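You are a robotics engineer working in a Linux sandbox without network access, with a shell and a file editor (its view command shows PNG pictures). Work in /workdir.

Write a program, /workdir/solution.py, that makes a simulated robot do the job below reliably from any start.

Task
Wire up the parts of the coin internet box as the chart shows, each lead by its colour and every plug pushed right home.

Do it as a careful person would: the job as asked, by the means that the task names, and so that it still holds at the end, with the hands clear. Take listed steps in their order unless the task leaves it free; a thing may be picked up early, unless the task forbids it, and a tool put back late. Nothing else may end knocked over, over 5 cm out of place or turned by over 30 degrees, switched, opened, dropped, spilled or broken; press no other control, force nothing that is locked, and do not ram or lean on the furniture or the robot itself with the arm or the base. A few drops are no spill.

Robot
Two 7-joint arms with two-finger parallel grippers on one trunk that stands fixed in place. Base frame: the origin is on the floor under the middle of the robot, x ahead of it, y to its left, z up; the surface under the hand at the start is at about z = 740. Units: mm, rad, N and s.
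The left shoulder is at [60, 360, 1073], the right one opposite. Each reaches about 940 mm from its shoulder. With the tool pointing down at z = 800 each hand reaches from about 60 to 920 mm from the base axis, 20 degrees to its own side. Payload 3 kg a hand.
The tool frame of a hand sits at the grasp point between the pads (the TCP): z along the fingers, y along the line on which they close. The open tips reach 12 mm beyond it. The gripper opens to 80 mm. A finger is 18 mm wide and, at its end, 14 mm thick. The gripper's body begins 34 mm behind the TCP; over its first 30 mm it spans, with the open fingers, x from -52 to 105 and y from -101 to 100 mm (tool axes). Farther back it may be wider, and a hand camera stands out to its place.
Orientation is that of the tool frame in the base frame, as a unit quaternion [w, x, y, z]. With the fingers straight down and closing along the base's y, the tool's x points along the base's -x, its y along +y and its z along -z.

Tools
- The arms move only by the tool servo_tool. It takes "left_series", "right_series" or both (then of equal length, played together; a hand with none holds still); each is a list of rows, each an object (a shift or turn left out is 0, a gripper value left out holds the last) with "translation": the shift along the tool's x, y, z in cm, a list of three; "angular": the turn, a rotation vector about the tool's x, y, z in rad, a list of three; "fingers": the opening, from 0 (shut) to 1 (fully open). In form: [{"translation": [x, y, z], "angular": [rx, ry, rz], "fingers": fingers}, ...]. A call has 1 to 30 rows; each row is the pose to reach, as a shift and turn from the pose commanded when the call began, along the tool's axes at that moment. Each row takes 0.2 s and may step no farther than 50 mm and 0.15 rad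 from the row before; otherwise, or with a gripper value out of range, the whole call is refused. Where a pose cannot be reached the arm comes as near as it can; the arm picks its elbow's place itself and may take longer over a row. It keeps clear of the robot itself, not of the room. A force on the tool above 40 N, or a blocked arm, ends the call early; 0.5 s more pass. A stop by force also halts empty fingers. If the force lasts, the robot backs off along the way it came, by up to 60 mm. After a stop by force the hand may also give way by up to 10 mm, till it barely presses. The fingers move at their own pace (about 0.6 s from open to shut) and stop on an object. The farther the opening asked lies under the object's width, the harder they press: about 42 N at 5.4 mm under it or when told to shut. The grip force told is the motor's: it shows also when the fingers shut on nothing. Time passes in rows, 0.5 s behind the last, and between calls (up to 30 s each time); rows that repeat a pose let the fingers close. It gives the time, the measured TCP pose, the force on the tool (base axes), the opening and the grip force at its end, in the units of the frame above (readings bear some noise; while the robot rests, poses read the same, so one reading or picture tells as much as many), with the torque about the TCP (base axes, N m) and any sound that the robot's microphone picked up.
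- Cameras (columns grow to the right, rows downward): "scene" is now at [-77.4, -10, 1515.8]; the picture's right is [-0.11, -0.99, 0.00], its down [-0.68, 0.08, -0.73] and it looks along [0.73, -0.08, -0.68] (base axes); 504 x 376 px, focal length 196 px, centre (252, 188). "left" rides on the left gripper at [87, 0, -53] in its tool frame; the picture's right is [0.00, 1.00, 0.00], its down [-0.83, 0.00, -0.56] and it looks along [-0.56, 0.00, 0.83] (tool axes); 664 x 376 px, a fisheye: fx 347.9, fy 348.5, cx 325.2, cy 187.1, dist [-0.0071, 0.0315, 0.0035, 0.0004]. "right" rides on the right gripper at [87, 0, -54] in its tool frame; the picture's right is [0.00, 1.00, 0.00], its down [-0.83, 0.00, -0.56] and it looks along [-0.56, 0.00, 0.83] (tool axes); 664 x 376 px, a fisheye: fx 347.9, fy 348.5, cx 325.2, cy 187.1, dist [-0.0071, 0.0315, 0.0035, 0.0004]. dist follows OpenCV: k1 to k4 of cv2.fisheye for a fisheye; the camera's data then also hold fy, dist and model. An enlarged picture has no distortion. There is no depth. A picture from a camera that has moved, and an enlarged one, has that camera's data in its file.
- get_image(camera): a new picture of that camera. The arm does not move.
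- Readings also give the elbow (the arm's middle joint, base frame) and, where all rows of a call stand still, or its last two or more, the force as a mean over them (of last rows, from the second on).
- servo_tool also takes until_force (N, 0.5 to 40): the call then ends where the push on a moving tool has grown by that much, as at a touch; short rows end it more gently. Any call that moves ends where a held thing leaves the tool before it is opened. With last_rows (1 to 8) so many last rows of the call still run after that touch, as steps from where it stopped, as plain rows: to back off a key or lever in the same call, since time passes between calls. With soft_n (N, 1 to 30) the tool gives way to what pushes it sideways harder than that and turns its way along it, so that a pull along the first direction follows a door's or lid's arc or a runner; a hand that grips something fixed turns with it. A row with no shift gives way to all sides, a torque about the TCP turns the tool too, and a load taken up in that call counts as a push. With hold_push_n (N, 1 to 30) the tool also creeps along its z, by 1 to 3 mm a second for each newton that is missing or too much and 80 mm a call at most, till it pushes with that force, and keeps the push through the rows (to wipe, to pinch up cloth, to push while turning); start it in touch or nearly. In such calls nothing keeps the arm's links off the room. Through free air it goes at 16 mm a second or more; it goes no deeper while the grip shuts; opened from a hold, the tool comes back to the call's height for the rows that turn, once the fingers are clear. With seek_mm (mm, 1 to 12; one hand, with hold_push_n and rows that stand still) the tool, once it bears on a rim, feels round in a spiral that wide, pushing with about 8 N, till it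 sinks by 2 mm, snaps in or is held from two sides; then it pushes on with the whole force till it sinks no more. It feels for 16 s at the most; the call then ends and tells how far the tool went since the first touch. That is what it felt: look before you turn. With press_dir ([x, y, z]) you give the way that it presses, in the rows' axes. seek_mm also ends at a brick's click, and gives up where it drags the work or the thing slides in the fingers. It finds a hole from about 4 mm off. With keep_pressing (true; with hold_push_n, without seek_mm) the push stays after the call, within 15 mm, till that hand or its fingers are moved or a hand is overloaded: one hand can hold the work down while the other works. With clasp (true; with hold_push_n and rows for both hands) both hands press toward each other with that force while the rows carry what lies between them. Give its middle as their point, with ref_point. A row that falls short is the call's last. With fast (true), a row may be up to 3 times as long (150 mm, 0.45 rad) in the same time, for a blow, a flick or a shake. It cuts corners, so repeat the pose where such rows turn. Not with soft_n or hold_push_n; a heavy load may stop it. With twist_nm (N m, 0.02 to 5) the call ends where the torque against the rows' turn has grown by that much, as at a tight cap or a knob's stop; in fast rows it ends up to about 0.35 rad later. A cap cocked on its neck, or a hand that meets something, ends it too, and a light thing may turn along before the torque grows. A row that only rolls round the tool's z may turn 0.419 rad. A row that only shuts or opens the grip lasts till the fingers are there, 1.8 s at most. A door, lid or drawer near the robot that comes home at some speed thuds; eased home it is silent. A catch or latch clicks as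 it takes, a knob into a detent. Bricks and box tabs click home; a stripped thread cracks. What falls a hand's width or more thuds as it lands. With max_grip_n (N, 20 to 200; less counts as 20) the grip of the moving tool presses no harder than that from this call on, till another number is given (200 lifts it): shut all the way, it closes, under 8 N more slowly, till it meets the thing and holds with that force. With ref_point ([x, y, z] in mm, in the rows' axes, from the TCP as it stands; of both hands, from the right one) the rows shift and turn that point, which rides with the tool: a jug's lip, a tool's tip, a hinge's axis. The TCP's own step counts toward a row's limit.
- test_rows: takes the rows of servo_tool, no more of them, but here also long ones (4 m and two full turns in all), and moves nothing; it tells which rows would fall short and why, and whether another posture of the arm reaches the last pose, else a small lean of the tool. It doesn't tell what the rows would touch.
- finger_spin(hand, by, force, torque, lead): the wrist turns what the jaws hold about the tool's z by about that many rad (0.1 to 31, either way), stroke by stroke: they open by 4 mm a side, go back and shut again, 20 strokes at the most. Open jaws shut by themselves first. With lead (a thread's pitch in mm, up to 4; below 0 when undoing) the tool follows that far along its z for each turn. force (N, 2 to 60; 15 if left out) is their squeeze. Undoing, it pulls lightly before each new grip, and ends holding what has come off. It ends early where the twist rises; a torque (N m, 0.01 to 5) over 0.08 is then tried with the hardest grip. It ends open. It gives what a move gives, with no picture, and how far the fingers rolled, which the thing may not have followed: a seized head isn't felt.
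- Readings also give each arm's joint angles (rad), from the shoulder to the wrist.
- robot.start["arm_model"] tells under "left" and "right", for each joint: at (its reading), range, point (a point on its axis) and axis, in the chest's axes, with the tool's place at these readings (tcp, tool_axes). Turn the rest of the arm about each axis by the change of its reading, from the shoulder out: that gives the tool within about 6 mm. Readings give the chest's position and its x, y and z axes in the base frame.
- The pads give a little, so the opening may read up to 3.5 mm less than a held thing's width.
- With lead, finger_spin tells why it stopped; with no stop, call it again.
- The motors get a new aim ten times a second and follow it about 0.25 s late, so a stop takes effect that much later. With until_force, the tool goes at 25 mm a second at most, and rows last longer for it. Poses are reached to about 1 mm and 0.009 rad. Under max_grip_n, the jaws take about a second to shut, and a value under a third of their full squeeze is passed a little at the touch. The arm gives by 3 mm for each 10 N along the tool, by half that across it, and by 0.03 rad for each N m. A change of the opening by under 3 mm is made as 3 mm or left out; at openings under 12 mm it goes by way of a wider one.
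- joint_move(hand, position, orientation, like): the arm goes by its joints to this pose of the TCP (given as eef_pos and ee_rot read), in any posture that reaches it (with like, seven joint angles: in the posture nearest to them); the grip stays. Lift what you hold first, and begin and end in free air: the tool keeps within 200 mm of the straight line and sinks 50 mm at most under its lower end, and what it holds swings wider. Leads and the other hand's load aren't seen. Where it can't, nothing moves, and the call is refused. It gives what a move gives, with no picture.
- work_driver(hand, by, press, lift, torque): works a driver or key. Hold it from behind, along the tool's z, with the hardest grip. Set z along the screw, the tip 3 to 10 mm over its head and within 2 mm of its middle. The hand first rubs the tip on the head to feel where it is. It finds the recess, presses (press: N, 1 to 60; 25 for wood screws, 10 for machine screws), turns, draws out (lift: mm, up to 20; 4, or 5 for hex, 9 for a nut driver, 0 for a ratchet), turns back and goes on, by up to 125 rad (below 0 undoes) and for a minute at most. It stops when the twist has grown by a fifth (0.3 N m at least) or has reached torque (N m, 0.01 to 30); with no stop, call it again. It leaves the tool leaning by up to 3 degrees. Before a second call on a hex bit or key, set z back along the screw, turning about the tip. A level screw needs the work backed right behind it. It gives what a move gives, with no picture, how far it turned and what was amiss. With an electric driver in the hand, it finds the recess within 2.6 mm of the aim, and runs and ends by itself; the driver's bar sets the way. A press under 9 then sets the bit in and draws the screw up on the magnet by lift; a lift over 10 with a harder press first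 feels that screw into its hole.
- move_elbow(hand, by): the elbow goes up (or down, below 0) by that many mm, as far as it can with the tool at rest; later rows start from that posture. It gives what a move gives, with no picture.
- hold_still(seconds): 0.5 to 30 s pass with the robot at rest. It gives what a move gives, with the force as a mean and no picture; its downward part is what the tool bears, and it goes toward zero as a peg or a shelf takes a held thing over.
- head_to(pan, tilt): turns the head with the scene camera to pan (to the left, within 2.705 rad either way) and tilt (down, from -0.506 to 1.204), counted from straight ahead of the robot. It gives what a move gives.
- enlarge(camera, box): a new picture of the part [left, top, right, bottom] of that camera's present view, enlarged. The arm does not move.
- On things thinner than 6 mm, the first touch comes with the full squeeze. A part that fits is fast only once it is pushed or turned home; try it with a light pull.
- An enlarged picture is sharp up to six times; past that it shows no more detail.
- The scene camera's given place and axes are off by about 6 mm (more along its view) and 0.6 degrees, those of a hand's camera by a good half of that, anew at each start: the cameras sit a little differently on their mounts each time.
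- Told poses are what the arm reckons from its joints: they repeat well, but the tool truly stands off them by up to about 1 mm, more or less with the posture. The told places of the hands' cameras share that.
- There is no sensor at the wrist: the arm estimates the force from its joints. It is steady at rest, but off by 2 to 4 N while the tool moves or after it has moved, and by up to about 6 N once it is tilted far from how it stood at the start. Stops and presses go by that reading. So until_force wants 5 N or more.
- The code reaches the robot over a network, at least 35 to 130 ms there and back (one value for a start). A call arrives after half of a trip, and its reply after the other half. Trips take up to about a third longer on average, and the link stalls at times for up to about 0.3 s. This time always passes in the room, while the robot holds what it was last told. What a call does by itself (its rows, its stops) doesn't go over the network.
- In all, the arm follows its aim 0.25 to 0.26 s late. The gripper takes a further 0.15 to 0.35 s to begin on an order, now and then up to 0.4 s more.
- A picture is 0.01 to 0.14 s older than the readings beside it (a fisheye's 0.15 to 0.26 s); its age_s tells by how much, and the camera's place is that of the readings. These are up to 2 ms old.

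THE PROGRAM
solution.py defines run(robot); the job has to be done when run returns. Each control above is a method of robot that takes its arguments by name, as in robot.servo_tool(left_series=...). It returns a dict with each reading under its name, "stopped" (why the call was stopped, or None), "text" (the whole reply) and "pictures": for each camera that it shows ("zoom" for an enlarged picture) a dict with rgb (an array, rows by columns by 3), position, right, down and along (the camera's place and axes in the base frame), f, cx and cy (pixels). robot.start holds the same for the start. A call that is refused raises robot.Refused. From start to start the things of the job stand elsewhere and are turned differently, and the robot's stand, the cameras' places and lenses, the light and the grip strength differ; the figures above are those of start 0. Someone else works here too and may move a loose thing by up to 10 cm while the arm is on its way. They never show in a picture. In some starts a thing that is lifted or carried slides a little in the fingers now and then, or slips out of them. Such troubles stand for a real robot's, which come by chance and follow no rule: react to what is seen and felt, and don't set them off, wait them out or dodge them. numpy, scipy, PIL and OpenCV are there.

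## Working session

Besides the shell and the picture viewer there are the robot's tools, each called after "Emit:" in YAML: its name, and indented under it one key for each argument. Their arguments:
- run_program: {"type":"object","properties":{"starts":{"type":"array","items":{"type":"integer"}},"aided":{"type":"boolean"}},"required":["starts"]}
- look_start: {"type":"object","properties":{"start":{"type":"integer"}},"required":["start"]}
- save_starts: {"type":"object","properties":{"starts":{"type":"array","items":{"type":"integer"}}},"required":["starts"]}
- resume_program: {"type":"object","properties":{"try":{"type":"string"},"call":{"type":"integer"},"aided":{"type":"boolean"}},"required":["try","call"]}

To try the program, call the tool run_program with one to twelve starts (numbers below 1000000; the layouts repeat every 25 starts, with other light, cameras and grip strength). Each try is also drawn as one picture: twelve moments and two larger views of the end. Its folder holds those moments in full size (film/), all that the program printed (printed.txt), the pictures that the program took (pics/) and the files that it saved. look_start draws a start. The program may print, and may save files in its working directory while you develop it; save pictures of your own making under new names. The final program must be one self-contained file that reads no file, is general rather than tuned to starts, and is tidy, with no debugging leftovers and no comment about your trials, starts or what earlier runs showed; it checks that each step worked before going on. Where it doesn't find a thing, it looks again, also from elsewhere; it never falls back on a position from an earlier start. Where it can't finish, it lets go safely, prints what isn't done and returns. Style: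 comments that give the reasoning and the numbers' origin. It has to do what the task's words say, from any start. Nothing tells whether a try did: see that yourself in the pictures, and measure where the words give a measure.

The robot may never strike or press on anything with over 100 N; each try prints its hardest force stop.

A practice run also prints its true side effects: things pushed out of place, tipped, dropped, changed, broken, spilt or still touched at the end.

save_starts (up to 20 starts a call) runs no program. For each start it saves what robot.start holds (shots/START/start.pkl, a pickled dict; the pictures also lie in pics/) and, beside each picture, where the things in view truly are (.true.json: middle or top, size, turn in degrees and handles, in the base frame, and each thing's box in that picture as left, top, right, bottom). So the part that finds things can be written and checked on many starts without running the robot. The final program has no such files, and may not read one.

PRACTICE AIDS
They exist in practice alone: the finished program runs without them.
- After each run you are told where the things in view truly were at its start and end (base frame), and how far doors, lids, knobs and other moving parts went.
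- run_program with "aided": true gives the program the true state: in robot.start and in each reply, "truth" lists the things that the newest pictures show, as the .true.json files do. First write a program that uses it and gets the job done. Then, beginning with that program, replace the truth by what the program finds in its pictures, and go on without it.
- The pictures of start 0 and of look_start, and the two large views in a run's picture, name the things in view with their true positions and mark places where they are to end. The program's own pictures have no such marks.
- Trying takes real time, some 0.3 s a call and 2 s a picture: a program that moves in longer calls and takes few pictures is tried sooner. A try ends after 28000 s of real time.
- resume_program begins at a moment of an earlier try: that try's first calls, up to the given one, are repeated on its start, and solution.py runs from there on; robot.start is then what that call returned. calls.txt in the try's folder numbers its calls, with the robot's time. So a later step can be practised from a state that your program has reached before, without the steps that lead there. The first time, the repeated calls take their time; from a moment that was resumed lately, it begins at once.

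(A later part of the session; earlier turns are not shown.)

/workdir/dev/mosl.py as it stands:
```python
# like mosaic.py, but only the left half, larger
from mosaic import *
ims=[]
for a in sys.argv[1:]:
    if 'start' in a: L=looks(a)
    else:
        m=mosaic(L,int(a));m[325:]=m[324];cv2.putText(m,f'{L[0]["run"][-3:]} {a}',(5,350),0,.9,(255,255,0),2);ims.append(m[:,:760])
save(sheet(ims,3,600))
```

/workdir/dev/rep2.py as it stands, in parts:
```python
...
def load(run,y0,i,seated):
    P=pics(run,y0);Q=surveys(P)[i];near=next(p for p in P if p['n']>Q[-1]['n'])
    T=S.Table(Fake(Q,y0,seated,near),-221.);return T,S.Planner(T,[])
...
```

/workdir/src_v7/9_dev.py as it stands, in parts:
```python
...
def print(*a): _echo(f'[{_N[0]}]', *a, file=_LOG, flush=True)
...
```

```bash
cd /workdir; cat dev/mosaic.py | head -40; cat runs/028_start237/log.txt | cut -c1-170 | sed -n 1,140p | grep -v "^\[.*\] *enlarge" | head -120
```

```text
from lib import *
# mosaic.py RUN n1 n2 ... : the survey nearest before each call number, rectified
def mosaic(L,n):
    Q=[l for l in L if l['span']==185 and l['n']<=n and l['eye'][2]>430][-4:]
    out=None
    for l in Q:
        sh=S.Sheet(view(l),np.array([-105,-90,6.]),(0,-1,0),(-1,0,0),(1060,290),0.8)
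        w=np.where(sh.seen,1/(1+np.abs(sh.points[...,1]-l['target'][1])),0)
        if out is None: out,W=sh.rgb.copy(),w
        else: out[w>W]=sh.rgb[w>W];W=np.maximum(W,w)
    out=np.clip(out*120/np.median(out[...,0]),0,255).astype('uint8');cv2.putText(out,f'{Q[0]["run"]} {Q[-1]["n"]}',(5,350),0,.7,(255,255,0),2);return out
if __name__=='__main__':
    ims=[]
    for a in sys.argv[1:]:
        if 'start' in a: L=looks(a)
        else: ims.append(mosaic(L,int(a)))
    save(sheet(ims,1 if len(ims)<4 else 2,None if len(ims)<4 else 900))
[1]    . servo ll 4  [-126.9, 173.3, 399.3] F [3.0, 1.9, 0.5] o 80.0   t 1037.9 J [0.5, 2.0, 0.2]
[5] TABLE b(-152,-10|64|0.9)  | b180:0.5 g78:-2.0 y-26:-1.5 w-78:-1.5 w-182:0.0 r-238:0.30000000000000004 r-355:0.050000000000000044 y-415:-1.0
[6]    . servo l 8  [-229.6, 495.0, 400.3] F [0.0, 0.1, -0.8] o 80.0   t 1042.9 J [0.0, 1.7, -0.2]
[7]    . servo r 12  [-121.4, -13.0, 232.1] F [-1.6, 0.9, -1.3] o 80.0   t 1046.0 J [0.7, 1.4, 0.1]
[8] STEP plug in blue right [-152.0, -10.0] 62 pose [-154.0, -13.0, 19.0, 62.0, 25.0] o 31 c 2.0 TIMER ANT
[10]    . servo r 12  [-187.8, -13.4, 214.1] F [-1.1, -0.1, 0.0] o 31.3   t 1049.5 J [0.9, 0.5, -1.3]
[11]    . servo r 6  [-152.6, -13.5, 34.8] F [-1.5, 0.1, 0.7] o 31.3   t 1051.4 J [1.4, 0.5, -1.7]
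[12]    . servo r 8 {'until_force': 7.0} [-152.9, -13.3, 20.1] F [-0.8, 0.4, 0.8] o 31.3   t 1053.6 J [1.4, 0.5, -1.8]
[13]    . servo r 1 {'max_grip_n': 20} [-152.9, -13.5, 19.4] F [-1.4, 0.4, 0.7] o 12.4   t 1055.5 J [1.4, 0.5, -1.8]
[14]    . servo r 1 {'max_grip_n': 200} [-152.8, -13.5, 19.4] F [-1.3, 0.4, 0.7] o 12.1   t 1056.8 J [1.4, 0.5, -1.8]
[14] Setback: the grip on the blue plug reads 12.1 mm
[15]    . servo r 1 {'max_grip_n': 200} [-152.9, -13.5, 19.6] F [-1.5, 0.2, 1.0] o 31.0   t 1058.0 J [1.4, 0.5, -1.8]
[16]    . servo r 4 {'until_force': 12.0} [-163.8, -13.5, 80.0] F [-0.6, 0.7, -0.5] o 31.0   t 1061.1 J [1.3, 0.5, -1.7]
[17]    . servo r 4 {'until_force': 12.0} [-173.3, -13.7, 214.2] F [0.8, 0.5, -1.3] o 79.7   t 1067.2 J [0.9, 0.6, -1.3]
[18]    . servo ll 13  [-126.4, 173.8, 400.1] F [0.3, 2.0, -0.3] o 80.0   t 1070.5 J [0.5, 2.0, 0.2]
[22] TABLE b(-150,-6|57|1.0)  | b180:1.05 g78:-1.0 y-26:-1.5 w-78:-0.7 w-182:0.5 r-238:0.8 r-355:0.55 y-415:-0.5
[23]    . servo r 3  [-229.0, -364.9, 400.0] F [-0.2, 0.3, 1.2] o 79.7   t 1074.2 J [0.2, 1.7, -0.3]
[24]    . servo l 9  [-151.8, -6.0, 234.4] F [-1.0, 1.3, 0.4] o 80.0   t 1076.6 J [0.5, 1.3, 0.4]
[25] STEP straighten blue left [-150.0, -7.0] 54 pose [-150.0, -7.0, 23.0, -36.0, 25.0] o 64 c 1.1 [-160.0, 432.0, 23.0, 26.0, 25.0]
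[27]    . servo l 9  [-185.2, -6.8, 214.5] F [0.7, 2.4, -0.8] o 63.9   t 1079.5 J [0.5, 0.4, -0.3]
[28]    . servo l 6  [-150.1, -6.5, 38.2] F [2.1, 1.2, -0.7] o 63.9   t 1081.4 J [0.7, 0.2, -0.5]
[29]    . servo l 8 {'until_force': 7.0} [-150.0, -5.9, 23.3] F [0.7, 1.1, -0.5] o 63.9   t 1083.6 J [0.7, 0.1, -0.5]
[30]    . servo l 1 {'max_grip_n': 20} [-150.1, -6.9, 23.4] F [0.7, 2.0, -0.5] o 49.9   t 1085.2 J [0.7, 0.1, -0.5]
[31]    . servo l 1 {'max_grip_n': 200} [-150.2, -6.9, 23.5] F [0.5, 2.1, -0.5] o 49.6   t 1086.6 J [0.7, 0.1, -0.5]
[32]    . servo l 17 {'until_force': 12.0} [-161.0, 386.5, 49.7] F [1.2, 0.8, -1.4] o 38.8  row 16 (left hand): the held thing left the tool t 1104.0 J [1.1, -0.1, -0.4]
[32] Setback: stopped in row 16 (left hand): the held thing left the tool; the commanded pose is now the measured one
[33]    . servo l 2 {'until_force': 12.0} [-171.3, 386.6, 79.9] F [1.3, 2.2, -2.5] o 0.0   t 1106.0 J [1.0, -0.0, -0.3]
[34]    . servo l 4 {'until_force': 12.0} [-181.1, 386.3, 215.2] F [1.9, 0.7, -3.5] o 80.0   t 1112.1 J [0.6, 0.3, 0.0]
[35]    . servo ll 10  [-126.6, 173.6, 399.5] F [1.4, 0.7, -0.5] o 80.0   t 1114.8 J [0.6, 2.0, 0.1]
[39] TABLE b(-170,330|30|1.1)  | b180:1.3 g78:0.0 y-26:-0.5 w-78:-0.5 w-182:0.0 r-238:0.050000000000000044 r-355:0.050000000000000044 y-415:-1.0
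[40]    . servo r 3  [-229.6, -365.5, 399.9] F [0.4, -0.3, -0.2] o 79.7   t 1118.3 J [0.1, 1.7, -0.3]
[41]    . servo l 9  [-142.1, 328.0, 232.5] F [1.8, 1.9, -1.6] o 80.0   t 1120.8 J [0.6, 1.3, -0.2]
[42] STEP plug in blue left [-170.0, 330.0] 37 pose [-173.0, 327.0, 17.0, 37.0, 25.0] o 31 c 0.0 TIMER ANT
[44]    . servo l 10  [-208.0, 327.8, 215.6] F [-1.2, 0.0, -0.6] o 31.3   t 1123.9 J [0.8, 0.5, 0.4]
[45]    . servo l 6  [-172.9, 327.6, 32.3] F [-0.4, 1.9, -1.7] o 31.3   t 1125.8 J [1.1, 0.2, 0.2]
[46]    . servo l 8 {'until_force': 7.0} [-172.5, 327.6, 17.5] F [-0.3, 2.7, -2.3] o 31.3   t 1128.0 J [1.1, 0.2, 0.2]
[47]    . servo l 1 {'max_grip_n': 20} [-172.5, 327.6, 17.4] F [-0.4, 2.6, -2.3] o 12.4   t 1130.0 J [1.1, 0.2, 0.2]
[48]    . servo l 1 {'max_grip_n': 200} [-172.5, 327.6, 17.4] F [-0.3, 2.6, -2.3] o 12.1   t 1131.4 J [1.1, 0.2, 0.2]
[48] Setback: the grip on the blue plug reads 12.1 mm
[49]    . servo l 1 {'max_grip_n': 200} [-172.5, 327.6, 17.4] F [-0.4, 2.6, -2.3] o 31.3   t 1132.7 J [1.1, 0.2, 0.2]
[50]    . servo l 4 {'until_force': 12.0} [-182.6, 327.2, 80.0] F [0.9, 0.8, -1.6] o 31.3   t 1135.8 J [1.0, 0.3, 0.3]
[51]    . servo l 4 {'until_force': 12.0} [-192.8, 327.7, 215.4] F [0.5, -0.2, -1.7] o 80.0   t 1141.9 J [0.8, 0.5, 0.4]
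[52]    . servo ll 11  [-126.2, 174.2, 399.6] F [0.5, 2.3, -1.1] o 80.0   t 1144.8 J [0.7, 2.0, 0.1]
[56] TABLE b(-172,331|41|1.0)  | b180:0.30000000000000004 g78:-0.5 y-26:-2.0 w-78:-0.7 w-182:-0.19999999999999996 r-238:0.050000000000000044 r-355:-0.19999999999999996 y-
[57]    . servo r 3  [-229.5, -365.7, 400.8] F [-0.2, -0.7, 0.0] o 79.7   t 1148.6 J [0.1, 1.7, -0.3]
[58]    . servo l 9  [-139.1, 328.8, 232.6] F [2.8, -0.2, -0.5] o 80.0   t 1151.0 J [0.6, 1.3, -0.2]
[59] STEP roll blue left [-174.0, 330.0] 43 pose [-171.0, 328.0, 25.0, -47.0, -37.0] o 64 c 0.3 [-155.0, 347.0, 20.0, -47.0, 33.0]
[61]    . servo l 10  [-206.4, 327.9, 215.4] F [0.8, -0.8, -1.6] o 63.9   t 1154.2 J [0.2, 1.5, -0.8]
[62]    . servo l 6  [-171.4, 327.0, 39.9] F [0.4, 1.0, -2.0] o 63.9   t 1156.0 J [0.3, 1.3, -0.8]
[63]    . servo l 8 {'until_force': 7.0} [-170.5, 327.9, 25.1] F [-0.1, 1.4, -2.1] o 63.9   t 1158.3 J [0.3, 1.3, -0.8]
[64]    . servo l 1 {'max_grip_n': 20} [-170.6, 328.1, 25.8] F [1.3, 0.9, -2.2] o 49.9   t 1160.2 J [0.3, 1.3, -0.8]
[65]    . servo l 12 {'until_force': 12.0} [-154.3, 347.1, 29.4] F [1.6, 0.2, -0.5] o 49.9   t 1164.4 J [1.7, 0.5, -2.2]
[66]    . servo l 5 {'until_force': 7.0} [-154.8, 347.2, 21.2] F [1.6, 1.1, 0.0] o 49.9   t 1166.1 J [1.7, 0.5, -2.2]
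[67]    . servo l 1 {'max_grip_n': 200} [-154.8, 347.2, 21.2] F [1.6, 1.1, 0.2] o 63.9   t 1167.3 J [1.7, 0.5, -2.2]
[68]    . servo l 4 {'until_force': 12.0} [-164.1, 347.5, 80.6] F [0.2, 1.5, -0.1] o 63.9   t 1170.4 J [1.6, 0.4, -2.1]
[69]    . servo l 4 {'until_force': 12.0} [-175.1, 347.3, 215.1] F [0.9, 0.9, 0.9] o 79.7   t 1176.4 J [1.1, 0.4, -1.6]
[70]    . servo ll 12  [-127.8, 172.9, 400.1] F [2.1, 0.7, -0.1] o 79.7   t 1179.5 J [0.3, 1.9, 0.3]
[74] TABLE b(-153,334|29|1.1)  | b180:1.55 g78:0.0 y-26:-0.5 w-78:-0.5 w-182:-0.95 r-238:-0.44999999999999996 r-355:-0.95 y-415:-2.0
[75]    . servo r 3  [-229.5, -365.6, 400.4] F [-0.8, -0.3, 0.9] o 79.7   t 1183.1 J [0.1, 1.7, -0.3]
[76]    . servo l 9  [-126.0, 331.8, 232.7] F [2.3, 1.4, -1.7] o 79.7   t 1185.6 J [0.2, 1.2, -0.0]
[77] STEP plug in blue left [-153.0, 334.0] 37 pose [-156.0, 332.0, 17.0, 37.0, 25.0] o 31 c 0.0 TIMER ANT
[79]    . servo l 10  [-191.9, 332.1, 214.6] F [1.9, 1.3, -0.8] o 31.3   t 1188.7 J [-0.6, 0.5, 1.4]
[80]    . servo l 6  [-156.3, 332.6, 32.8] F [1.3, 1.1, -1.4] o 31.3   t 1190.5 J [-0.4, 0.1, 1.3]
[81]    . servo l 8 {'until_force': 7.0} [-155.9, 331.9, 17.3] F [1.0, 2.4, 0.1] o 31.3   t 1192.8 J [-0.4, 0.0, 1.4]
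[82]    . servo l 1 {'max_grip_n': 20} [-155.9, 331.8, 17.3] F [1.0, 2.4, -0.1] o 12.4   t 1194.8 J [-0.4, 0.0, 1.4]
[83]    . servo l 1 {'max_grip_n': 200} [-155.9, 331.8, 17.2] F [0.9, 2.5, -0.1] o 12.1   t 1196.2 J [-0.4, 0.0, 1.4]
[83] Setback: the grip on the blue plug reads 12.1 mm
[84]    . servo l 1 {'max_grip_n': 200} [-155.9, 331.8, 17.3] F [0.9, 2.5, 0.0] o 31.3   t 1197.4 J [-0.4, 0.0, 1.4]
[85]    . servo l 4 {'until_force': 12.0} [-166.8, 332.0, 80.3] F [1.9, 0.8, -1.9] o 31.3   t 1200.6 J [-0.4, 0.1, 1.3]
[86]    . servo l 4 {'until_force': 12.0} [-175.9, 332.1, 214.2] F [0.2, 1.9, -0.5] o 80.0   t 1206.6 J [-0.5, 0.4, 1.3]
[87]    . servo ll 11  [-126.1, 173.3, 399.0] F [2.2, 1.7, -0.7] o 80.0   t 1209.5 J [0.3, 1.9, 0.3]
[91] TABLE b(-158,336|35|1.2)  | b180:1.05 g78:-0.5 y-26:-0.5 w-78:0.0 w-182:0.30000000000000004 r-238:0.5 r-355:0.55 y-415:0.050000000000000044
[92]    . servo r 3  [-229.9, -364.5, 400.0] F [-0.1, -0.1, 1.8] o 79.7   t 1213.0 J [0.1, 1.7, -0.3]
[93]    . servo l 9  [-127.3, 336.2, 233.2] F [2.3, -0.8, 0.0] o 80.0   t 1215.4 J [0.2, 1.2, -0.0]
[94] STEP straighten blue left [-158.0, 336.0] 39 pose [-158.0, 337.0, 23.0, -51.0, 25.0] o 64 c 1.5 [-160.0, 432.0, 23.0, 26.0, 25.0]
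[96]    . servo l 11  [-192.3, 336.9, 215.1] F [0.7, 0.7, 0.7] o 63.9   t 1218.7 J [0.8, 0.5, -1.4]
[97]    . servo l 6  [-157.6, 336.9, 38.9] F [0.9, 3.8, 0.4] o 63.9   t 1220.5 J [1.4, 0.4, -1.9]
[98]    . servo l 8 {'until_force': 7.0} [-158.0, 336.5, 24.0] F [1.7, 3.4, 2.2] o 63.9   t 1222.7 J [1.4, 0.3, -2.0]
[99]    . servo l 1 {'max_grip_n': 20} [-158.0, 335.9, 23.2] F [0.8, 2.1, 1.5] o 38.8  row 1 (left hand): the held thing left the tool t 1224.2 J [1.4, 0.3, -2.0]
[100]    . servo l 1 {'max_grip_n': 20} [-158.2, 336.3, 23.1] F [0.1, 2.3, 1.4] o 29.1   t 1225.1 J [1.4, 0.3, -2.0]
[101]    . servo l 1 {'max_grip_n': 200} [-158.2, 336.3, 23.1] F [0.2, 2.2, 1.4] o 28.2   t 1225.9 J [1.4, 0.3, -2.0]
[102]    . servo l 13 {'until_force': 12.0} [-160.2, 431.7, 49.7] F [1.7, 1.2, -1.4] o 28.2   t 1231.7 J [1.3, 0.0, -0.5]
[103]    . servo l 26 {'until_force': 7.0} [-174.0, 459.8, 49.5] F [3.1, -2.1, -0.8] o 28.2  row 21 (left hand): F asked t 1236.5 J [1.4, -0.0, -0.7]
[104]    . servo l 2  [-161.3, 434.4, 32.5] F [0.7, 0.9, -1.4] o 28.2   t 1237.6 J [1.3, -0.0, -0.5]
[105]    . servo l 5 {'until_force': 7.0} [-161.5, 433.1, 23.5] F [1.6, 1.3, -0.2] o 28.2   t 1239.3 J [1.4, -0.1, -0.6]
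[106]    . servo l 1 {'max_grip_n': 200} [-161.4, 433.0, 23.6] F [0.3, 1.9, -0.7] o 64.2   t 1240.5 J [1.4, -0.1, -0.6]
[107]    . servo l 4 {'until_force': 12.0} [-171.3, 432.6, 79.8] F [0.3, 3.2, -1.3] o 64.2   t 1243.5 J [1.2, 0.0, -0.4]
[108]    . servo l 4 {'until_force': 12.0} [-181.1, 431.6, 214.5] F [0.8, 2.8, -3.1] o 80.0   t 1249.5 J [0.8, 0.3, -0.0]
[109]    . servo ll 11  [-126.8, 172.8, 398.7] F [1.5, 0.3, -0.1] o 80.0   t 1252.5 J [0.7, 2.0, 0.1]
[113] TABLE b(-156,431|86|1.0)  | b180:1.0 g78:0.30000000000000004 y-26:-1.0 w-78:0.0 w-182:-0.19999999999999996 r-238:-0.19999999999999996 r-355:0.050000000000000044 y-4
[114]    . servo r 3  [-229.6, -365.1, 400.2] F [-1.1, -0.3, 0.6] o 79.7   t 1255.9 J [0.1, 1.7, -0.3]
[115]    . servo l 10  [-125.3, 427.3, 232.5] F [0.4, 1.1, 0.0] o 80.0   t 1258.5 J [0.6, 1.3, -0.4]
[116] STEP plug in blue left [-154.0, 430.0] 87 pose [-154.0, 426.0, 17.0, 87.0, 25.0] o 31 c 0.2 TIMER ANT
[118]    . servo l 15  [-189.4, 426.0, 215.1] F [1.3, 0.6, -1.5] o 30.4   t 1262.7 J [0.8, 1.0, 1.1]
[119]    . servo l 6  [-154.5, 425.9, 32.6] F [1.0, 2.6, -2.5] o 30.4   t 1264.5 J [1.0, 0.8, 1.1]
[120]    . servo l 8 {'until_force': 7.0} [-154.3, 425.2, 17.6] F [1.7, 0.0, -0.6] o 30.4   t 1266.8 J [1.0, 0.8, 1.1]
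[121]    . servo l 1 {'max_grip_n': 20} [-154.4, 425.2, 17.7] F [1.8, 0.0, -0.6] o 12.4   t 1268.6 J [1.0, 0.8, 1.1]
[122]    . servo l 1 {'max_grip_n': 200} [-154.4, 425.2, 17.7] F [1.8, -0.1, -0.6] o 12.4   t 1270.0 J [1.0, 0.8, 1.1]
[122] Setback: the grip on the blue plug reads 12.4 mm
[123]    . servo l 1 {'max_grip_n': 200} [-154.4, 425.2, 17.7] F [1.8, 0.0, -0.6] o 31.3   t 1271.2 J [1.0, 0.8, 1.1]
[124]    . servo l 4 {'until_force': 12.0} [-164.4, 425.3, 79.2] F [0.6, 2.1, -1.9] o 31.3   t 1274.4 J [1.0, 0.8, 1.1]
[125]    . servo l 4 {'until_force': 12.0} [-174.9, 425.9, 215.2] F [-0.8, 1.9, -3.0] o 80.0   t 1280.5 J [0.8, 1.0, 1.1]
[126]    . servo ll 16  [-127.2, 174.2, 400.3] F [-0.5, 1.2, -0.7] o 80.0   t 1284.3 J [0.7, 2.0, 0.1]
[130] TABLE b(-155,431|86|1.0)  | b180:1.0 g78:0.0 y-26:-1.0 w-78:-0.19999999999999996 w-182:0.050000000000000044 r-238:0.050000000000000044 r-355:0.050000000000000044 y-
[131]    . servo r 3  [-229.8, -365.5, 400.1] F [-2.3, -0.3, 0.0] o 79.7   t 1288.1 J [0.1, 1.7, -0.3]
[132]    . servo l 10  [-127.2, 431.6, 232.5] F [0.2, 2.8, -0.7] o 80.0   t 1290.7 J [0.6, 1.4, -0.4]
[133] STEP roll blue left [-153.0, 430.0] 86 pose [-156.0, 430.0, 25.0, -4.0, 33.0] o 64 c 0.1 [-113.0, 426.0, 19.0, -22.0, -37.0]
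[135]    . servo l 9  [-190.9, 429.8, 214.9] F [-0.9, 2.2, -1.1] o 63.9   t 1293.6 J [1.3, 0.1, -1.1]
[136]    . servo l 6  [-155.3, 429.2, 39.8] F [1.3, 1.4, 0.0] o 63.9   t 1295.5 J [2.2, 0.4, -1.7]
[137]    . servo l 8 {'until_force': 7.0} [-156.0, 429.2, 25.1] F [2.2, 1.8, -0.2] o 63.9   t 1297.8 J [2.2, 0.4, -1.8]
[138]    . servo l 1 {'max_grip_n': 20} [-155.9, 429.3, 25.2] F [2.3, 1.8, -0.3] o 40.6   t 1299.8 J [2.2, 0.4, -1.8]
[139]    . servo l 13 {'until_force': 12.0} [-113.2, 425.8, 28.9] F [1.1, 2.2, -1.6] o 40.6   t 1304.7 J [0.5, 1.6, -0.6]
[140]    . servo l 5 {'until_force': 7.0} [-113.2, 425.8, 19.8] F [1.3, 1.6, -2.0] o 40.6   t 1306.3 J [0.5, 1.6, -0.6]
[141]    . servo l 1 {'max_grip_n': 200} [-113.1, 425.8, 20.0] F [1.5, 1.5, -2.0] o 64.5   t 1307.6 J [0.5, 1.6, -0.6]
[142]    . servo l 5 {'until_force': 12.0} [-123.4, 425.5, 80.3] F [0.9, 1.7, -2.0] o 64.5   t 1310.9 J [0.5, 1.6, -0.6]
[143]    . servo l 4 {'until_force': 12.0} [-136.9, 426.1, 215.1] F [1.5, 0.2, -1.0] o 80.0   t 1317.0 J [0.4, 1.8, -0.7]
[144]    . servo ll 10  [-126.6, 173.9, 400.0] F [-1.3, 2.3, -1.8] o 80.0   t 1319.6 J [0.7, 2.0, 0.1]
[148] TABLE b(-157,424|91|1.0)  | b180:1.5 g78:0.0 y-26:-1.0 w-78:0.0 w-182:-0.19999999999999996 r-238:0.30000000000000004 r-355:0.050000000000000044 y-415:-0.5
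[149]    . servo r 3  [-229.7, -365.0, 400.2] F [-0.4, 0.5, -0.6] o 79.7   t 1323.0 J [0.1, 1.7, -0.3]
[150]    . servo l 10  [-125.9, 420.8, 232.5] F [0.6, 3.0, 0.5] o 80.0   t 1325.6 J [0.6, 1.4, -0.4]
```

```bash
cd /workdir; python3 dev/mosl.py 028_start237 5 39 74 91 113 148; ls runs/028_start237/pics | tail -30 | tr '\n' ' '
```

```text
628_zoom.json 628_zoom.png 629_zoom.json 629_zoom.png 630_zoom.json 630_zoom.png 631_zoom.json 631_zoom.png 634_zoom.json 634_zoom.png 645_zoom.json 645_zoom.png 646_zoom.json 646_zoom.png 647_zoom.json 647_zoom.png 648_zoom.json 648_zoom.png 652_zoom.json 652_zoom.png 664_zoom.json 664_zoom.png 665_zoom.json 665_zoom.png 666_zoom.json 666_zoom.png 667_zoom.json 667_zoom.png 670_zoom.json 670_zoom.png 
```

View /workdir/dev/t.png

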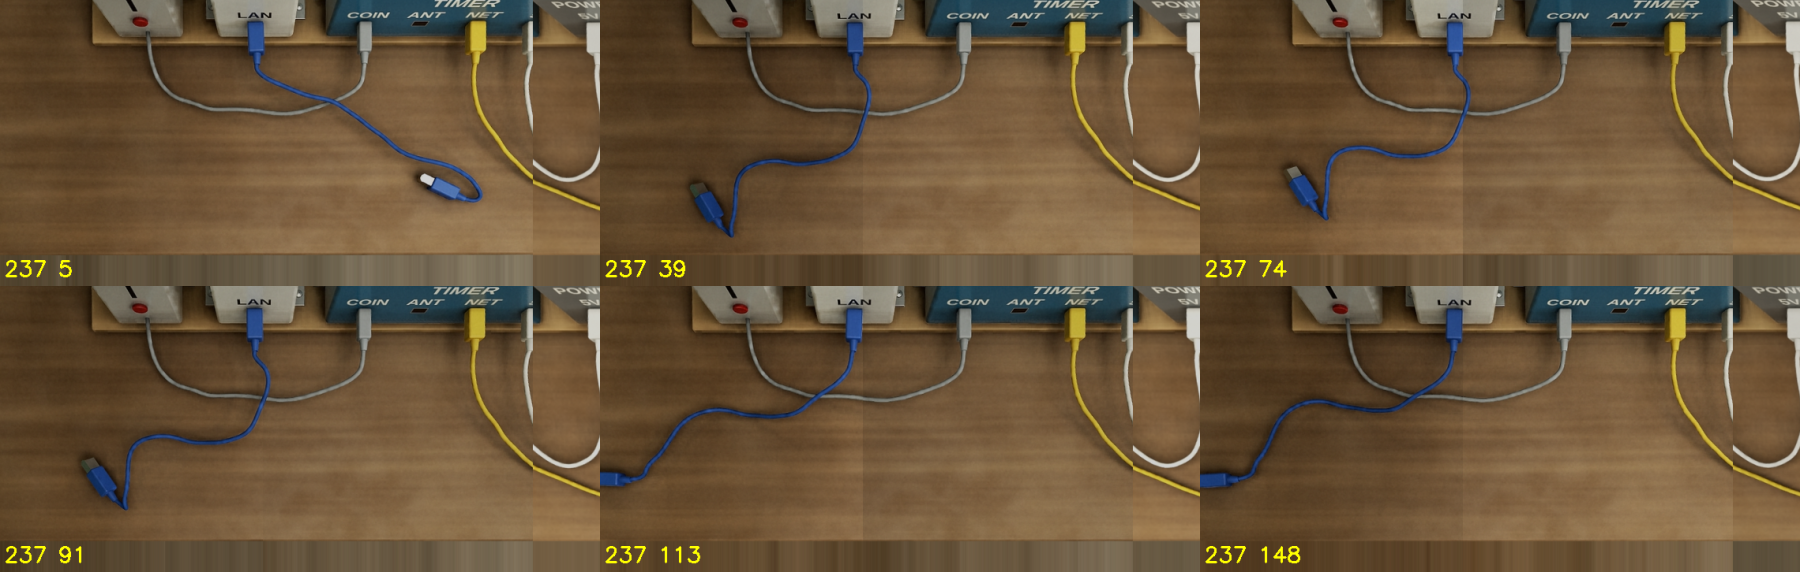

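```bash
cd /workdir; for d in runs/01[6-9]_* runs/02[0-3]_*; do f=$d/log.txt; [ -f $f ] || f=$d/printed.txt; n=$(grep -h "plug reads" $f | sed -E 's/.*grip on the (\w+) plug reads ([0-9.]+).*/\1:\2/' | tr '\n' ' '); [ -n "$n" ] && echo "$(basename $d) $n" | cut -c1-200; done
```

```text
016_start108 white:11.5 white:11.5 white:11.5 white:11.5 white:11.5 white:11.5 white:11.5 white:19.2 white:11.5 white:11.5 
016_start113 blue:12.2 
016_start117 yellow:12.5 yellow:12.5 yellow:12.5 yellow:12.3 
017_start105 white:15.2 
017_start121 white:11.4 
017_start122 blue:12.4 blue:12.4 blue:12.4 blue:12.4 blue:12.4 blue:12.4 blue:12.2 blue:12.2 blue:12.4 blue:12.4 
018_start136 red:16.0 
018_start146 blue:18.4 blue:18.0 blue:12.2 blue:12.2 blue:12.2 blue:12.2 blue:12.2 blue:12.2 blue:12.2 blue:12.2 blue:12.2 blue:12.2 
019_start152 white:19.8 
019_start174 blue:12.2 blue:12.2 
020_start166 white:18.3 
020_start184 red:15.7 
021_start211 red:15.7 
022_start215 red:15.6 
022_start218 white:15.8 
023_start234 red:15.6 red:16.0 
023_start236 red:15.1 blue:17.3 
023_start237 blue:18.6 blue:18.6 blue:12.1 blue:12.1 blue:12.1 blue:12.1 blue:12.1 
023_start249 blue:12.0 blue:12.2 
```

```bash
cd /workdir; cat src/3_arms.py | sed -n 1,215p; cat dev/resume.py dev/p_stretch.py dev/p_few.py
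```

```text
# -------------------------------------------------------------------- motion

TOUCH = 7.0  # N; the force reading wanders by up to 4 N in a move
SNAG = 12.0  # N; and by 6 N as the wrist turns, while a free cable drags with 2 N at most
UNKNOWN_ROOM = (((-900, -1500, -100), (1500, 1500, 200)),)  # before the board is found, stay high


class Arms:
    """Both arms and their cameras, addressed in the board's frame."""

    def __init__(self, robot):
        self.robot, self.reading = robot, robot.start
        self.origin, self.yaw = np.array([0.0, 0.0, TABLE_Z]), 0.0  # the frame, seen from the base
        self.fixtures = UNKNOWN_ROOM
        self.seated, self.tried = set(), set()  # sockets that have latched, and that a plug was pushed at
        self.latches = Counter()  # how often each has latched
        self.mount = {hand: np.zeros(6) for hand in HANDS}
        # Rows count from the commanded pose, which no reading gives, so it is tracked here.
        self.aim = {hand: self.measured(hand) for hand in HANDS}

    def measured(self, hand):
        """Place and axes of the tool in the base frame."""
        w, x, y, z = self.reading[f"{hand}_ee_rot"]
        return np.array(self.reading[f"{hand}_eef_pos"], float), Rotation.from_quat([x, y, z, w]).as_matrix()

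    def from_base(self, place, axes):
        return (place - self.origin) @ turn(self.yaw), turn(self.yaw).T @ axes

    def to_base(self, pose):
        return self.origin + turn(self.yaw) @ pose[:3], turn(self.yaw) @ tool_axes(pose)

    def tool(self, hand):
        return self.from_base(*self.measured(hand))

    def pose(self, hand):
        """The commanded pose, with its yaw counted the way that the wrist has turned."""
        place, axes = self.from_base(*self.aim[hand])
        yaw = wrist_yaw(hand, np.degrees(np.arctan2(-axes[0, 1], axes[1, 1])))
        return np.r_[place, yaw, np.degrees(np.arctan2(axes[:, 2] @ turn(yaw)[:, 0], -axes[2, 2]))]

    def opening(self, hand):
        return float(self.reading[f"{hand}_opening"])

    def shoulder(self, hand):
        return self.from_base(SHOULDER * (1, SIDE[hand], 1), np.eye(3))[0]

    def clearance(self, pose, opening, plugs=(), but=None):
        """The hand's least gap to the fixtures, those plugs, and the seated plugs but one."""
        points = hand_points(pose, opening)
        low, high = points.min(0) - 60, points.max(0) + 60
        gaps = [gap_to_box(points, a, b) for a, b in self.fixtures if (high > a).all() and (low < b).all()]
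        points = points[points[:, 2] < 100]
        if len(points):
            plugs = [*plugs, *(seated(socket) for socket in self.seated if socket != but)]
            gaps += [plug.gap_to(points) for plug in plugs if (high > plug.place).all() and (low < plug.place).all()]
        return min(gaps, default=60)

    def strain(self, hand, pose):
        """0 for an easy pose, about 1 at the end of the arm's range, infinite beyond it."""
        # From the arm model: the wrist's centre is 207 behind the tool and 88 off its
        # axis, and at most 719 from the shoulder; joint 7 ends 119 and -209 degrees round.
        fingers = tool_axes(pose)[:, 2]
        arm = pose[:3] - 207 * fingers - self.shoulder(hand)
        stretch = np.hypot(arm @ fingers, np.linalg.norm(np.cross(arm, fingers)) - 88)
        twist = SIDE[hand] * (pose[3] - np.degrees(np.arctan2(arm[1], arm[0])))
        strains = np.maximum([(stretch - 670) / 46, (twist - 92) / 23, (-185 - twist) / 20], 0)
        return strains.sum() if strains.max() < 1 and SIDE[hand] * pose[3] < 118 else np.inf

    def rows(self, hand, poses, opening=None):
        place, axes = self.aim[hand]
        rows = []
        for target, target_axes in map(self.to_base, poses):
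            rows.append({"translation": ((target - place) @ axes / 10).tolist(),
                         "angular": Rotation.from_matrix(axes.T @ target_axes).as_rotvec().tolist()})
            if opening is not None:
                rows[-1]["fingers"] = float(np.clip(opening / FULL_OPENING, 0, 1))
        return rows

    def can_follow(self, hand, poses):
        """Asks the robot whether the arm, as it stands, gets through those poses."""
        stops = [self.pose(hand)]
        for pose in poses:  # turns are split so that they go the intended way round
            stops += list(np.linspace(stops[-1], pose, 2 + int(abs(pose[3] - stops[-1][3]) / 60)))[1:]
        try:
            reply = self.robot.test_rows(**{f"{hand}_series": self.rows(hand, stops[1:])})
        except self.robot.Refused:
            return False
        return "fall short" not in reply["text"]

    def servo(self, series, opening=None, **options):
        """One call of the servo, a row for each pose.  Returns why it stopped, or None."""
        rows = {f"{hand}_series": self.rows(hand, poses, opening) for hand, poses in series.items()}
        self.reading = self.robot.servo_tool(**rows, **options)
        stopped = self.reading["stopped"]
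        for hand, poses in series.items():
            self.aim[hand] = self.measured(hand) if stopped or "seek_mm" in options else self.to_base(poses[-1])
        return stopped

    def paced(self, hand, waypoints, opening, but):
        """Rows through the waypoints: quick in the open and slow near things.

        A row is 0.2 s.  It is no longer than the gap to the nearest thing, down to
        5 mm, a speed at which even a head-on hit stays far under 100 N.
        """
        pose, poses = self.pose(hand), []
        gap = self.clearance(pose, opening, but=but)
        least = min(gap - 0.5, 0)  # a hand that starts in touch may still back out
        for target in waypoints:
            while np.abs(target - pose).max() > 1e-6:
                shift, swing = np.linalg.norm((target - pose)[:3]), np.radians(np.linalg.norm((target - pose)[3:]))
                allowed = np.clip(1.2 * gap, 5, 70)
                parts = max(1, shift / 45, swing / 0.14, (shift + 120 * swing) / allowed)
                pose = pose + (target - pose) / (parts if parts > 1.01 else 1)
                gap = self.clearance(pose, opening, but=but)
                if gap < least:
                    raise Setback(f"the {hand} hand's way is not clear")
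                poses.append(pose)
        return poses or [pose]

    def move(self, paths, opening=None, rest=False, but=None, **options):
        """Takes hands through their waypoints together.  rest: stand still for a picture."""
        series = {hand: self.paced(hand, path, max(self.opening(hand), opening or 0), but)
                  for hand, path in paths.items()}
        count = max(map(len, series.values())) + 3 * rest
        series = {hand: poses + poses[-1:] * (count - len(poses)) for hand, poses in series.items()}
        for first in range(0, count, 30):
            stopped = self.servo({hand: poses[first:first + 30] for hand, poses in series.items()}, opening, **options)
            if stopped:
                raise Setback(stopped)
            if not all([self.arrived(hand) for hand in series]):
                raise Setback("an arm fell short")

    def arrived(self, hand):
        """Whether a free move arrived.  The readings also correct the tracked aim."""
        (place, axes), (aim, aim_axes) = self.measured(hand), self.aim[hand]
        twist = Rotation.from_matrix(aim_axes.T @ axes).as_rotvec()
        near = np.linalg.norm(place - aim) < 6 and np.linalg.norm(twist) < 0.06
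        trust = 0.25 if near else 1.0
        self.aim[hand] = aim + trust * (place - aim), aim_axes @ Rotation.from_rotvec(trust * twist).as_matrix()
        return near

    def feel(self, hand, target, force, stride):
        """Goes straight to target until the force has grown by that much; returns whether it has.

        A stop takes more than a row to act, and the arm pushes back with 3.3 N a mm,
        so the force overshoots by about 4 N for each mm of stride.
        """
        pose = self.pose(hand)
        count = int(np.clip(np.ceil(np.linalg.norm((target - pose)[:3]) / stride), 1, 30))
        return bool(self.servo({hand: list(np.linspace(pose, target, count + 1)[1:])}, until_force=force))

    def grip(self, hand, opening, force=200):
        """Works the fingers alone and returns the opening that they end at."""
        for _ in range(3):  # a pad that rides up on something stops the call, and the hand gives way
            self.reading = self.robot.servo_tool(**{f"{hand}_series": [{"fingers": float(opening / FULL_OPENING)}]},
                                                 max_grip_n=force)
            if not self.reading["stopped"]:
                break
            self.aim[hand] = self.measured(hand)
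        return self.opening(hand)

    def joints(self, hand):
        return np.array(self.reading[f"{hand}_joint angles"])

    def take_posture(self, hand, pose, like):
        """Goes by the joints to a pose high in the air, in the posture nearest to like."""
        place, axes = self.to_base(pose)
        x, y, z, w = Rotation.from_matrix(axes).as_quat()
        self.reading = self.robot.joint_move(hand=hand, position=place.tolist(), orientation=[w, x, y, z],
                                             like=like.tolist())
        self.aim[hand] = self.measured(hand)

    def picture(self, hand, ray, span):
        """An enlargement round the end of ray (camera axes), span mm to each side of it."""
        lens = self.robot.start["pictures"][hand]
        height, width = lens["rgb"].shape[:2]
        sideways = np.hypot(*ray[:2]) + 1e-9
        middle = (lens["cx"], lens["cy"]) + lens["f"] * np.arctan2(sideways, ray[2]) * ray[:2] / sideways
        half = max(lens["f"] * span / np.linalg.norm(ray), width / 12)  # sharp up to six times
        half = np.minimum(half, (width / 2, height / 2))
        middle = np.clip(middle, half, (width, height) - half)
        box = [int(round(value)) for value in (*(middle - half), *(middle + half))]
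        return self.robot.enlarge(camera=hand, box=box)["pictures"]["zoom"]

    def look(self, hand, target, span):
        eye, axes = camera_pose(*self.tool(hand), self.mount[hand])
        return View(self.picture(hand, axes @ (np.asarray(target, float) - eye), span), eye, axes)


def camera_at(place, pitch):
    return pose_with(CAMERA_PLACE, place, 0.0, pitch)


def camera_facing(target, distance, pitch, above=0.0):
    """The pose that shows target that many degrees above the picture's middle."""
    ray = np.cos(np.radians(above)) * CAMERA_AXES[2] - np.sin(np.radians(above)) * CAMERA_AXES[1]
    return pose_with(CAMERA_PLACE + distance * ray, target, 0.0, pitch)


# --------------------------------------------------------------- calibration

# A sighting: a hand, its tool's pose in the base frame, a known point on the
# board, and the ray to it in the camera.  A finger mark has no pose: it rides along.
Sighting = namedtuple("Sighting", "hand tool point ray")


def adjust(arms, sightings):
    """Fits both camera mounts and the board's frame to the sightings; returns their misses."""
    start = np.r_[arms.origin, arms.yaw]

    def misses(guess):
        frame, result = turn(guess[15]), []
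        for hand, tool, point, ray in sightings:
            eye, axes = camera_pose(*(tool or (np.zeros(3), np.eye(3))), guess[:12].reshape(2, 6)[HANDS.index(hand)])
            seen = axes @ ((guess[12:15] + frame @ point if tool else point) - eye)
# resume.py RUN N [probe.py]: dev build that skips calibration, with the state of that run's look N
import sys,pickle,subprocess,numpy as np
run,n=sys.argv[1],int(sys.argv[2]);L=pickle.load(open(f'runs/{run}/log.pkl','rb'));l=[l for l in L if l['n']<=n][-1]
m={h:[k for k in L if k['hand']==h][-1]['mount'].tolist() for h in('left','right')}
subprocess.run(['./build.sh','dev'])
open('solution.py','a').write(f'''
def calibrate(arms):
    arms.robot.start=dict(arms.robot.start,pictures={{h:arms.robot._r.get_image(camera=h)['pictures'][h] for h in HANDS}})
    arms.origin,arms.yaw,arms.fixtures=np.array({l['origin'].tolist()}),{float(l['yaw'])},FIXTURES
    arms.mount={{h:np.array(v) for h,v in {m}.items()}}
    arms.seated={{k for k in SOCKETS if k.name in {l['seated']}}};arms.tried=set(arms.seated);arms.latches=Counter(arms.seated)
'''+(open(sys.argv[3]).read() if len(sys.argv)>3 else ''))
_wire = wire_up; MOST_STEPS = 5
def wire_up(arms):
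    arms.move({hand: [survey_pose(hand)] for hand in HANDS}, rest=True)
    postures = {hand: arms.joints(hand) for hand in HANDS}
    for force in (5, 8):
        table = Table(arms, -220.); planner = Planner(table, [])
        plug = [p for p in table.plugs if p.colour == 'blue'][0]
        step = planner.fetch(plug, ['left']); come_closer(arms, table, step); step = planner.revise(step); hand = step.hand
        try:
            print('width', take(arms, step), arms.grip(hand, 0))
            pose = arms.pose(hand); anchor = table.anchor('blue'); hold = (plug.place - pose[:3]) @ tool_axes(pose)
            way = turn(-118)[:, 0]; yaw = pose[3] + wrapped(-118 - plug.heading)
            at = lambda d, z: pose_with(hold, np.r_[(anchor + d * way)[:2], z], yaw, pose[4])
            arms.move({hand: [shifted(pose, z=15), shifted(pose, z=30), at(260, 40), at(285, 40)]}, until_force=SNAG)
            arms.feel(hand, at(335, 40), force, 2.0); print('taut at', np.linalg.norm((arms.tool(hand)[0] + arms.tool(hand)[1] @ hold - anchor)[:2]))
            arms.reading = arms.robot.hold_still(seconds=2)
            arms.look('right', (-130, 30, 30), 186)
            arms.move({hand: [at(288, 40), at(288, 16)]})
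            put_down(arms, hand, at(288, plug.place[2]), step.opening)
        except Setback as e:
            print('Setback', e); arms.grip(hand, 64)
        stand_over_table(arms, postures)
    _wire(arms)
MOST_STEPS = 9
```

```bash
cd /workdir; cat src/9_dev.py; sed -n 1,196p src/1_things.py | grep -n -A22 -E "^def (tool_axes|pose_with|wrist_yaw|shifted)" | head -70; python3 - <<'E'
import json,glob
f=sorted(glob.glob('shots/*/pics/*left*.true.json'))[0];t=json.load(open(f));t=t if isinstance(t,list) else t.get('things',t)
print([x for x in t if 'blue' in str(x.get('name',''))][:1] if isinstance(t,list) else str(t)[:600])
E
```

```text
# ---- dev wrapper (not in the final file)
import pickle as _pk, time as _t, traceback as _tb
_LOG = open('log.txt', 'w'); _echo = print; _PICS = []; _T0 = _t.time()
def print(*a): _echo(f'[{_N[0]}]', *a, file=_LOG, flush=True)
_N = [0]; _TRUTH = [None]; _ARMS = [None]
class _Proxy:
    def __init__(s, r): s._r = r; s.start = r.start; s.Refused = r.Refused
    def __getattr__(s, name):
        f = getattr(s._r, name)
        def g(**k):
            r = f(**k); _N[0] += 1
            if 'truth' in r and name == 'enlarge': _TRUTH[0] = r['truth']
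            if 'short' in r['text'] and name != 'test_rows': print('   text:', r['text'][:300].replace('\n', ' '))
            if name == 'test_rows':
                if 'short' in r['text']: print('   test:', r['text'][:230])
            elif name != 'enlarge':
                h = [x[:-7] for x in k if x.endswith('_series')] or [k.get('hand', 'left')]
                o = {a: b for a, b in k.items() if not a.endswith('_series') and a != 'press_dir'}
                n = len(k.get(h[0] + '_series', []))
                a = _ARMS[0]; p = (np.array(r[h[0] + '_eef_pos']) - a.origin) @ turn(a.yaw)
                print('   .', name[:5], h[0][0] * len(h), n, o or '', p.round(1).tolist(), 'F', r[h[0] + '_contact_force'], 'o', r[h[0] + '_opening'], r.get('heard') or '', (r['stopped'] or '').replace('the force on the tool', 'F').replace('changed by as much as was asked', 'asked').split(';')[0][11:80], 't', r['clock'], 'J', np.round(r[h[0] + '_joint angles'][4:], 1).tolist())
            return r
        return g
_ai = Arms.__init__
def _init(s, r): _ai(s, r); _ARMS[0] = s
Arms.__init__ = _init
_look = Arms.look
def _look2(s, hand, target, span):
    v = _look(s, hand, target, span)
    p = {k: v.picture[k] for k in ('f', 'cx', 'cy')}
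    _PICS.append(dict(n=_N[0], hand=hand, target=np.array(target, float), span=span, pic=p, jpg=None, eye=v.eye, axes=v.axes, tool=s.tool(hand), opening=s.opening(hand), origin=s.origin.copy(), yaw=s.yaw, seated=[k.name for k in s.seated], truth=_TRUTH[0], mount=s.mount[hand].copy()))
    return v
Arms.look = _look2
_ti = Table.__init__
def _ti2(s, *a, **k):
    _ti(s, *a, **k)
    print('TABLE', ' '.join(f"{p.colour[0]}{'U' if p.kind == USB else ''}({p.place[0]:.0f},{p.place[1]:.0f}|{p.heading:.0f}|{p.match:.1f})" for p in sorted(s.plugs, key=lambda p: (p.colour, p.place[1]))), 'MISSING' * (len(s.plugs) < len(s.open)), '|', ' '.join(_G)); _G.clear()
Table.__init__ = _ti2
_cal = calibrate
def calibrate(arms):
    _cal(arms); print('CAL', arms.origin.round(1), round(arms.yaw, 2), arms.mount['left'].round(1), arms.mount['right'].round(1))
_run = run
_rev = Planner.revise
def _show(tag, s):
    print(tag, s.action, s.plug.colour, s.hand, s.plug.place[:2].round().tolist(), round(s.plug.heading), 'pose', s.pose.round().tolist(), 'o', round(s.opening), 'c', round(s.cost, 1), s.goal.name if isinstance(s.goal, Socket) else s.goal.round().tolist())
def _rev2(p, s):
    try: s = _rev(p, s)
    except Setback: _show('PLANNED', s); raise
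    _show('STEP', s); return s
Planner.revise = _rev2
_aim = aim_at
def aim_at(arms, hand, plug, socket, hold):
    hs = _aim(arms, hand, plug, socket, hold); h = hs[0]; n = pose_with(hold, seated(socket).place, 0.0, arms.pose(hand)[4])
    print('hole', (h - n)[1:3].round(1), 'home', h[0].round(1), 'hold', hold.round(1), 'droop', round(h[4] - n[4], 1)); return hs
_fis = find_in_socket; _G = []
def find_in_socket(c, s):
    g = _fis(c, s); _G.append(f'{s.colour[0]}{s.y}:{g}'); return g
def run(robot):
    try: _run(_Proxy(robot))
    except BaseException:
        print(_tb.format_exc()); _echo('CRASH', _tb.format_exc()[-200:])
    finally:
        print('real', round(_t.time() - _T0)); _pk.dump(_PICS, open('log.pkl', 'wb'))
113:def tool_axes(pose):
114-    """At yaw 0 the jaws close along y, and pitch leans the fingers forward."""
115-    return turn(pose[3], pose[4]) @ FINGERS_DOWN
116-
117-
118:def pose_with(point, place, yaw, pitch):
119-    """The pose that brings a point of the tool to a place."""
120-    axes = turn(yaw, pitch) @ FINGERS_DOWN
121-    return np.r_[np.asarray(place, float) - axes @ point, yaw, pitch]
122-
123-
124:def shifted(pose, x=0.0, y=0.0, z=0.0):
125-    return pose + np.array([x, y, z, 0, 0])
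126-
127-
128-def wrapped(angle, middle=0.0):
129-    """The same direction, within half a turn of middle."""
130-    return (angle - middle + 180) % 360 - 180 + middle
131-
132-
133:def wrist_yaw(hand, yaw):
134-    """That yaw, counted within the wrist's range."""
135-    return wrapped(yaw, -58 * SIDE[hand])
136-
137-
138-def box_skin(low, high, spacing):
139-    """Points all over the surface of a box."""
140-    ticks = [np.linspace(a, b, int(np.ceil((b - a) / spacing)) + 1) for a, b in zip(low, high)]
141-    grid = np.stack(np.meshgrid(*ticks), -1).reshape(-1, 3)
142-    return grid[(np.isclose(grid, low) | np.isclose(grid, high)).any(1)]
143-
144-
145-FINGER_SKIN = np.vstack([
146-    box_skin((-9, 0, -7), (9, 14.5, 12), 3),
147-    box_skin((-10, 5, -16), (10, 20, -7), 5),
148-    box_skin((-10.5, 0, -34), (10.5, 26.5, -16), 6),
149-])
150-BODY_SKIN = np.vstack([
151-    box_skin((-22, -101, -64), (22, 101, -34), 8),
152-    box_skin((-32, -101, -100), (32, 101, -64), 12),
153-    box_skin((-52, -17, -80), (-24, 17, -44.5), 6),  # the black box opposite the camera
154-    box_skin((22, -13, -90), (85, 13, -62), 10),  # the camera's bracket
155-    box_skin((-13, -13.5, -24), (13, 13.5, 0), 4) @ CAMERA_AXES + (87.5, 0, -54.7),  # the camera
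[{'name': 'blue lead', 'centre': [683.0, 119.0, 743.0], 'corners': [[682.0, 263.0, 746.0], [682.0, 263.0, 746.0], [685.0, -25.0, 746.0], [685.0, -25.0, 746.0]], 'top_z': 746.0, 'box': [180, 186, 409, 202]}]
```

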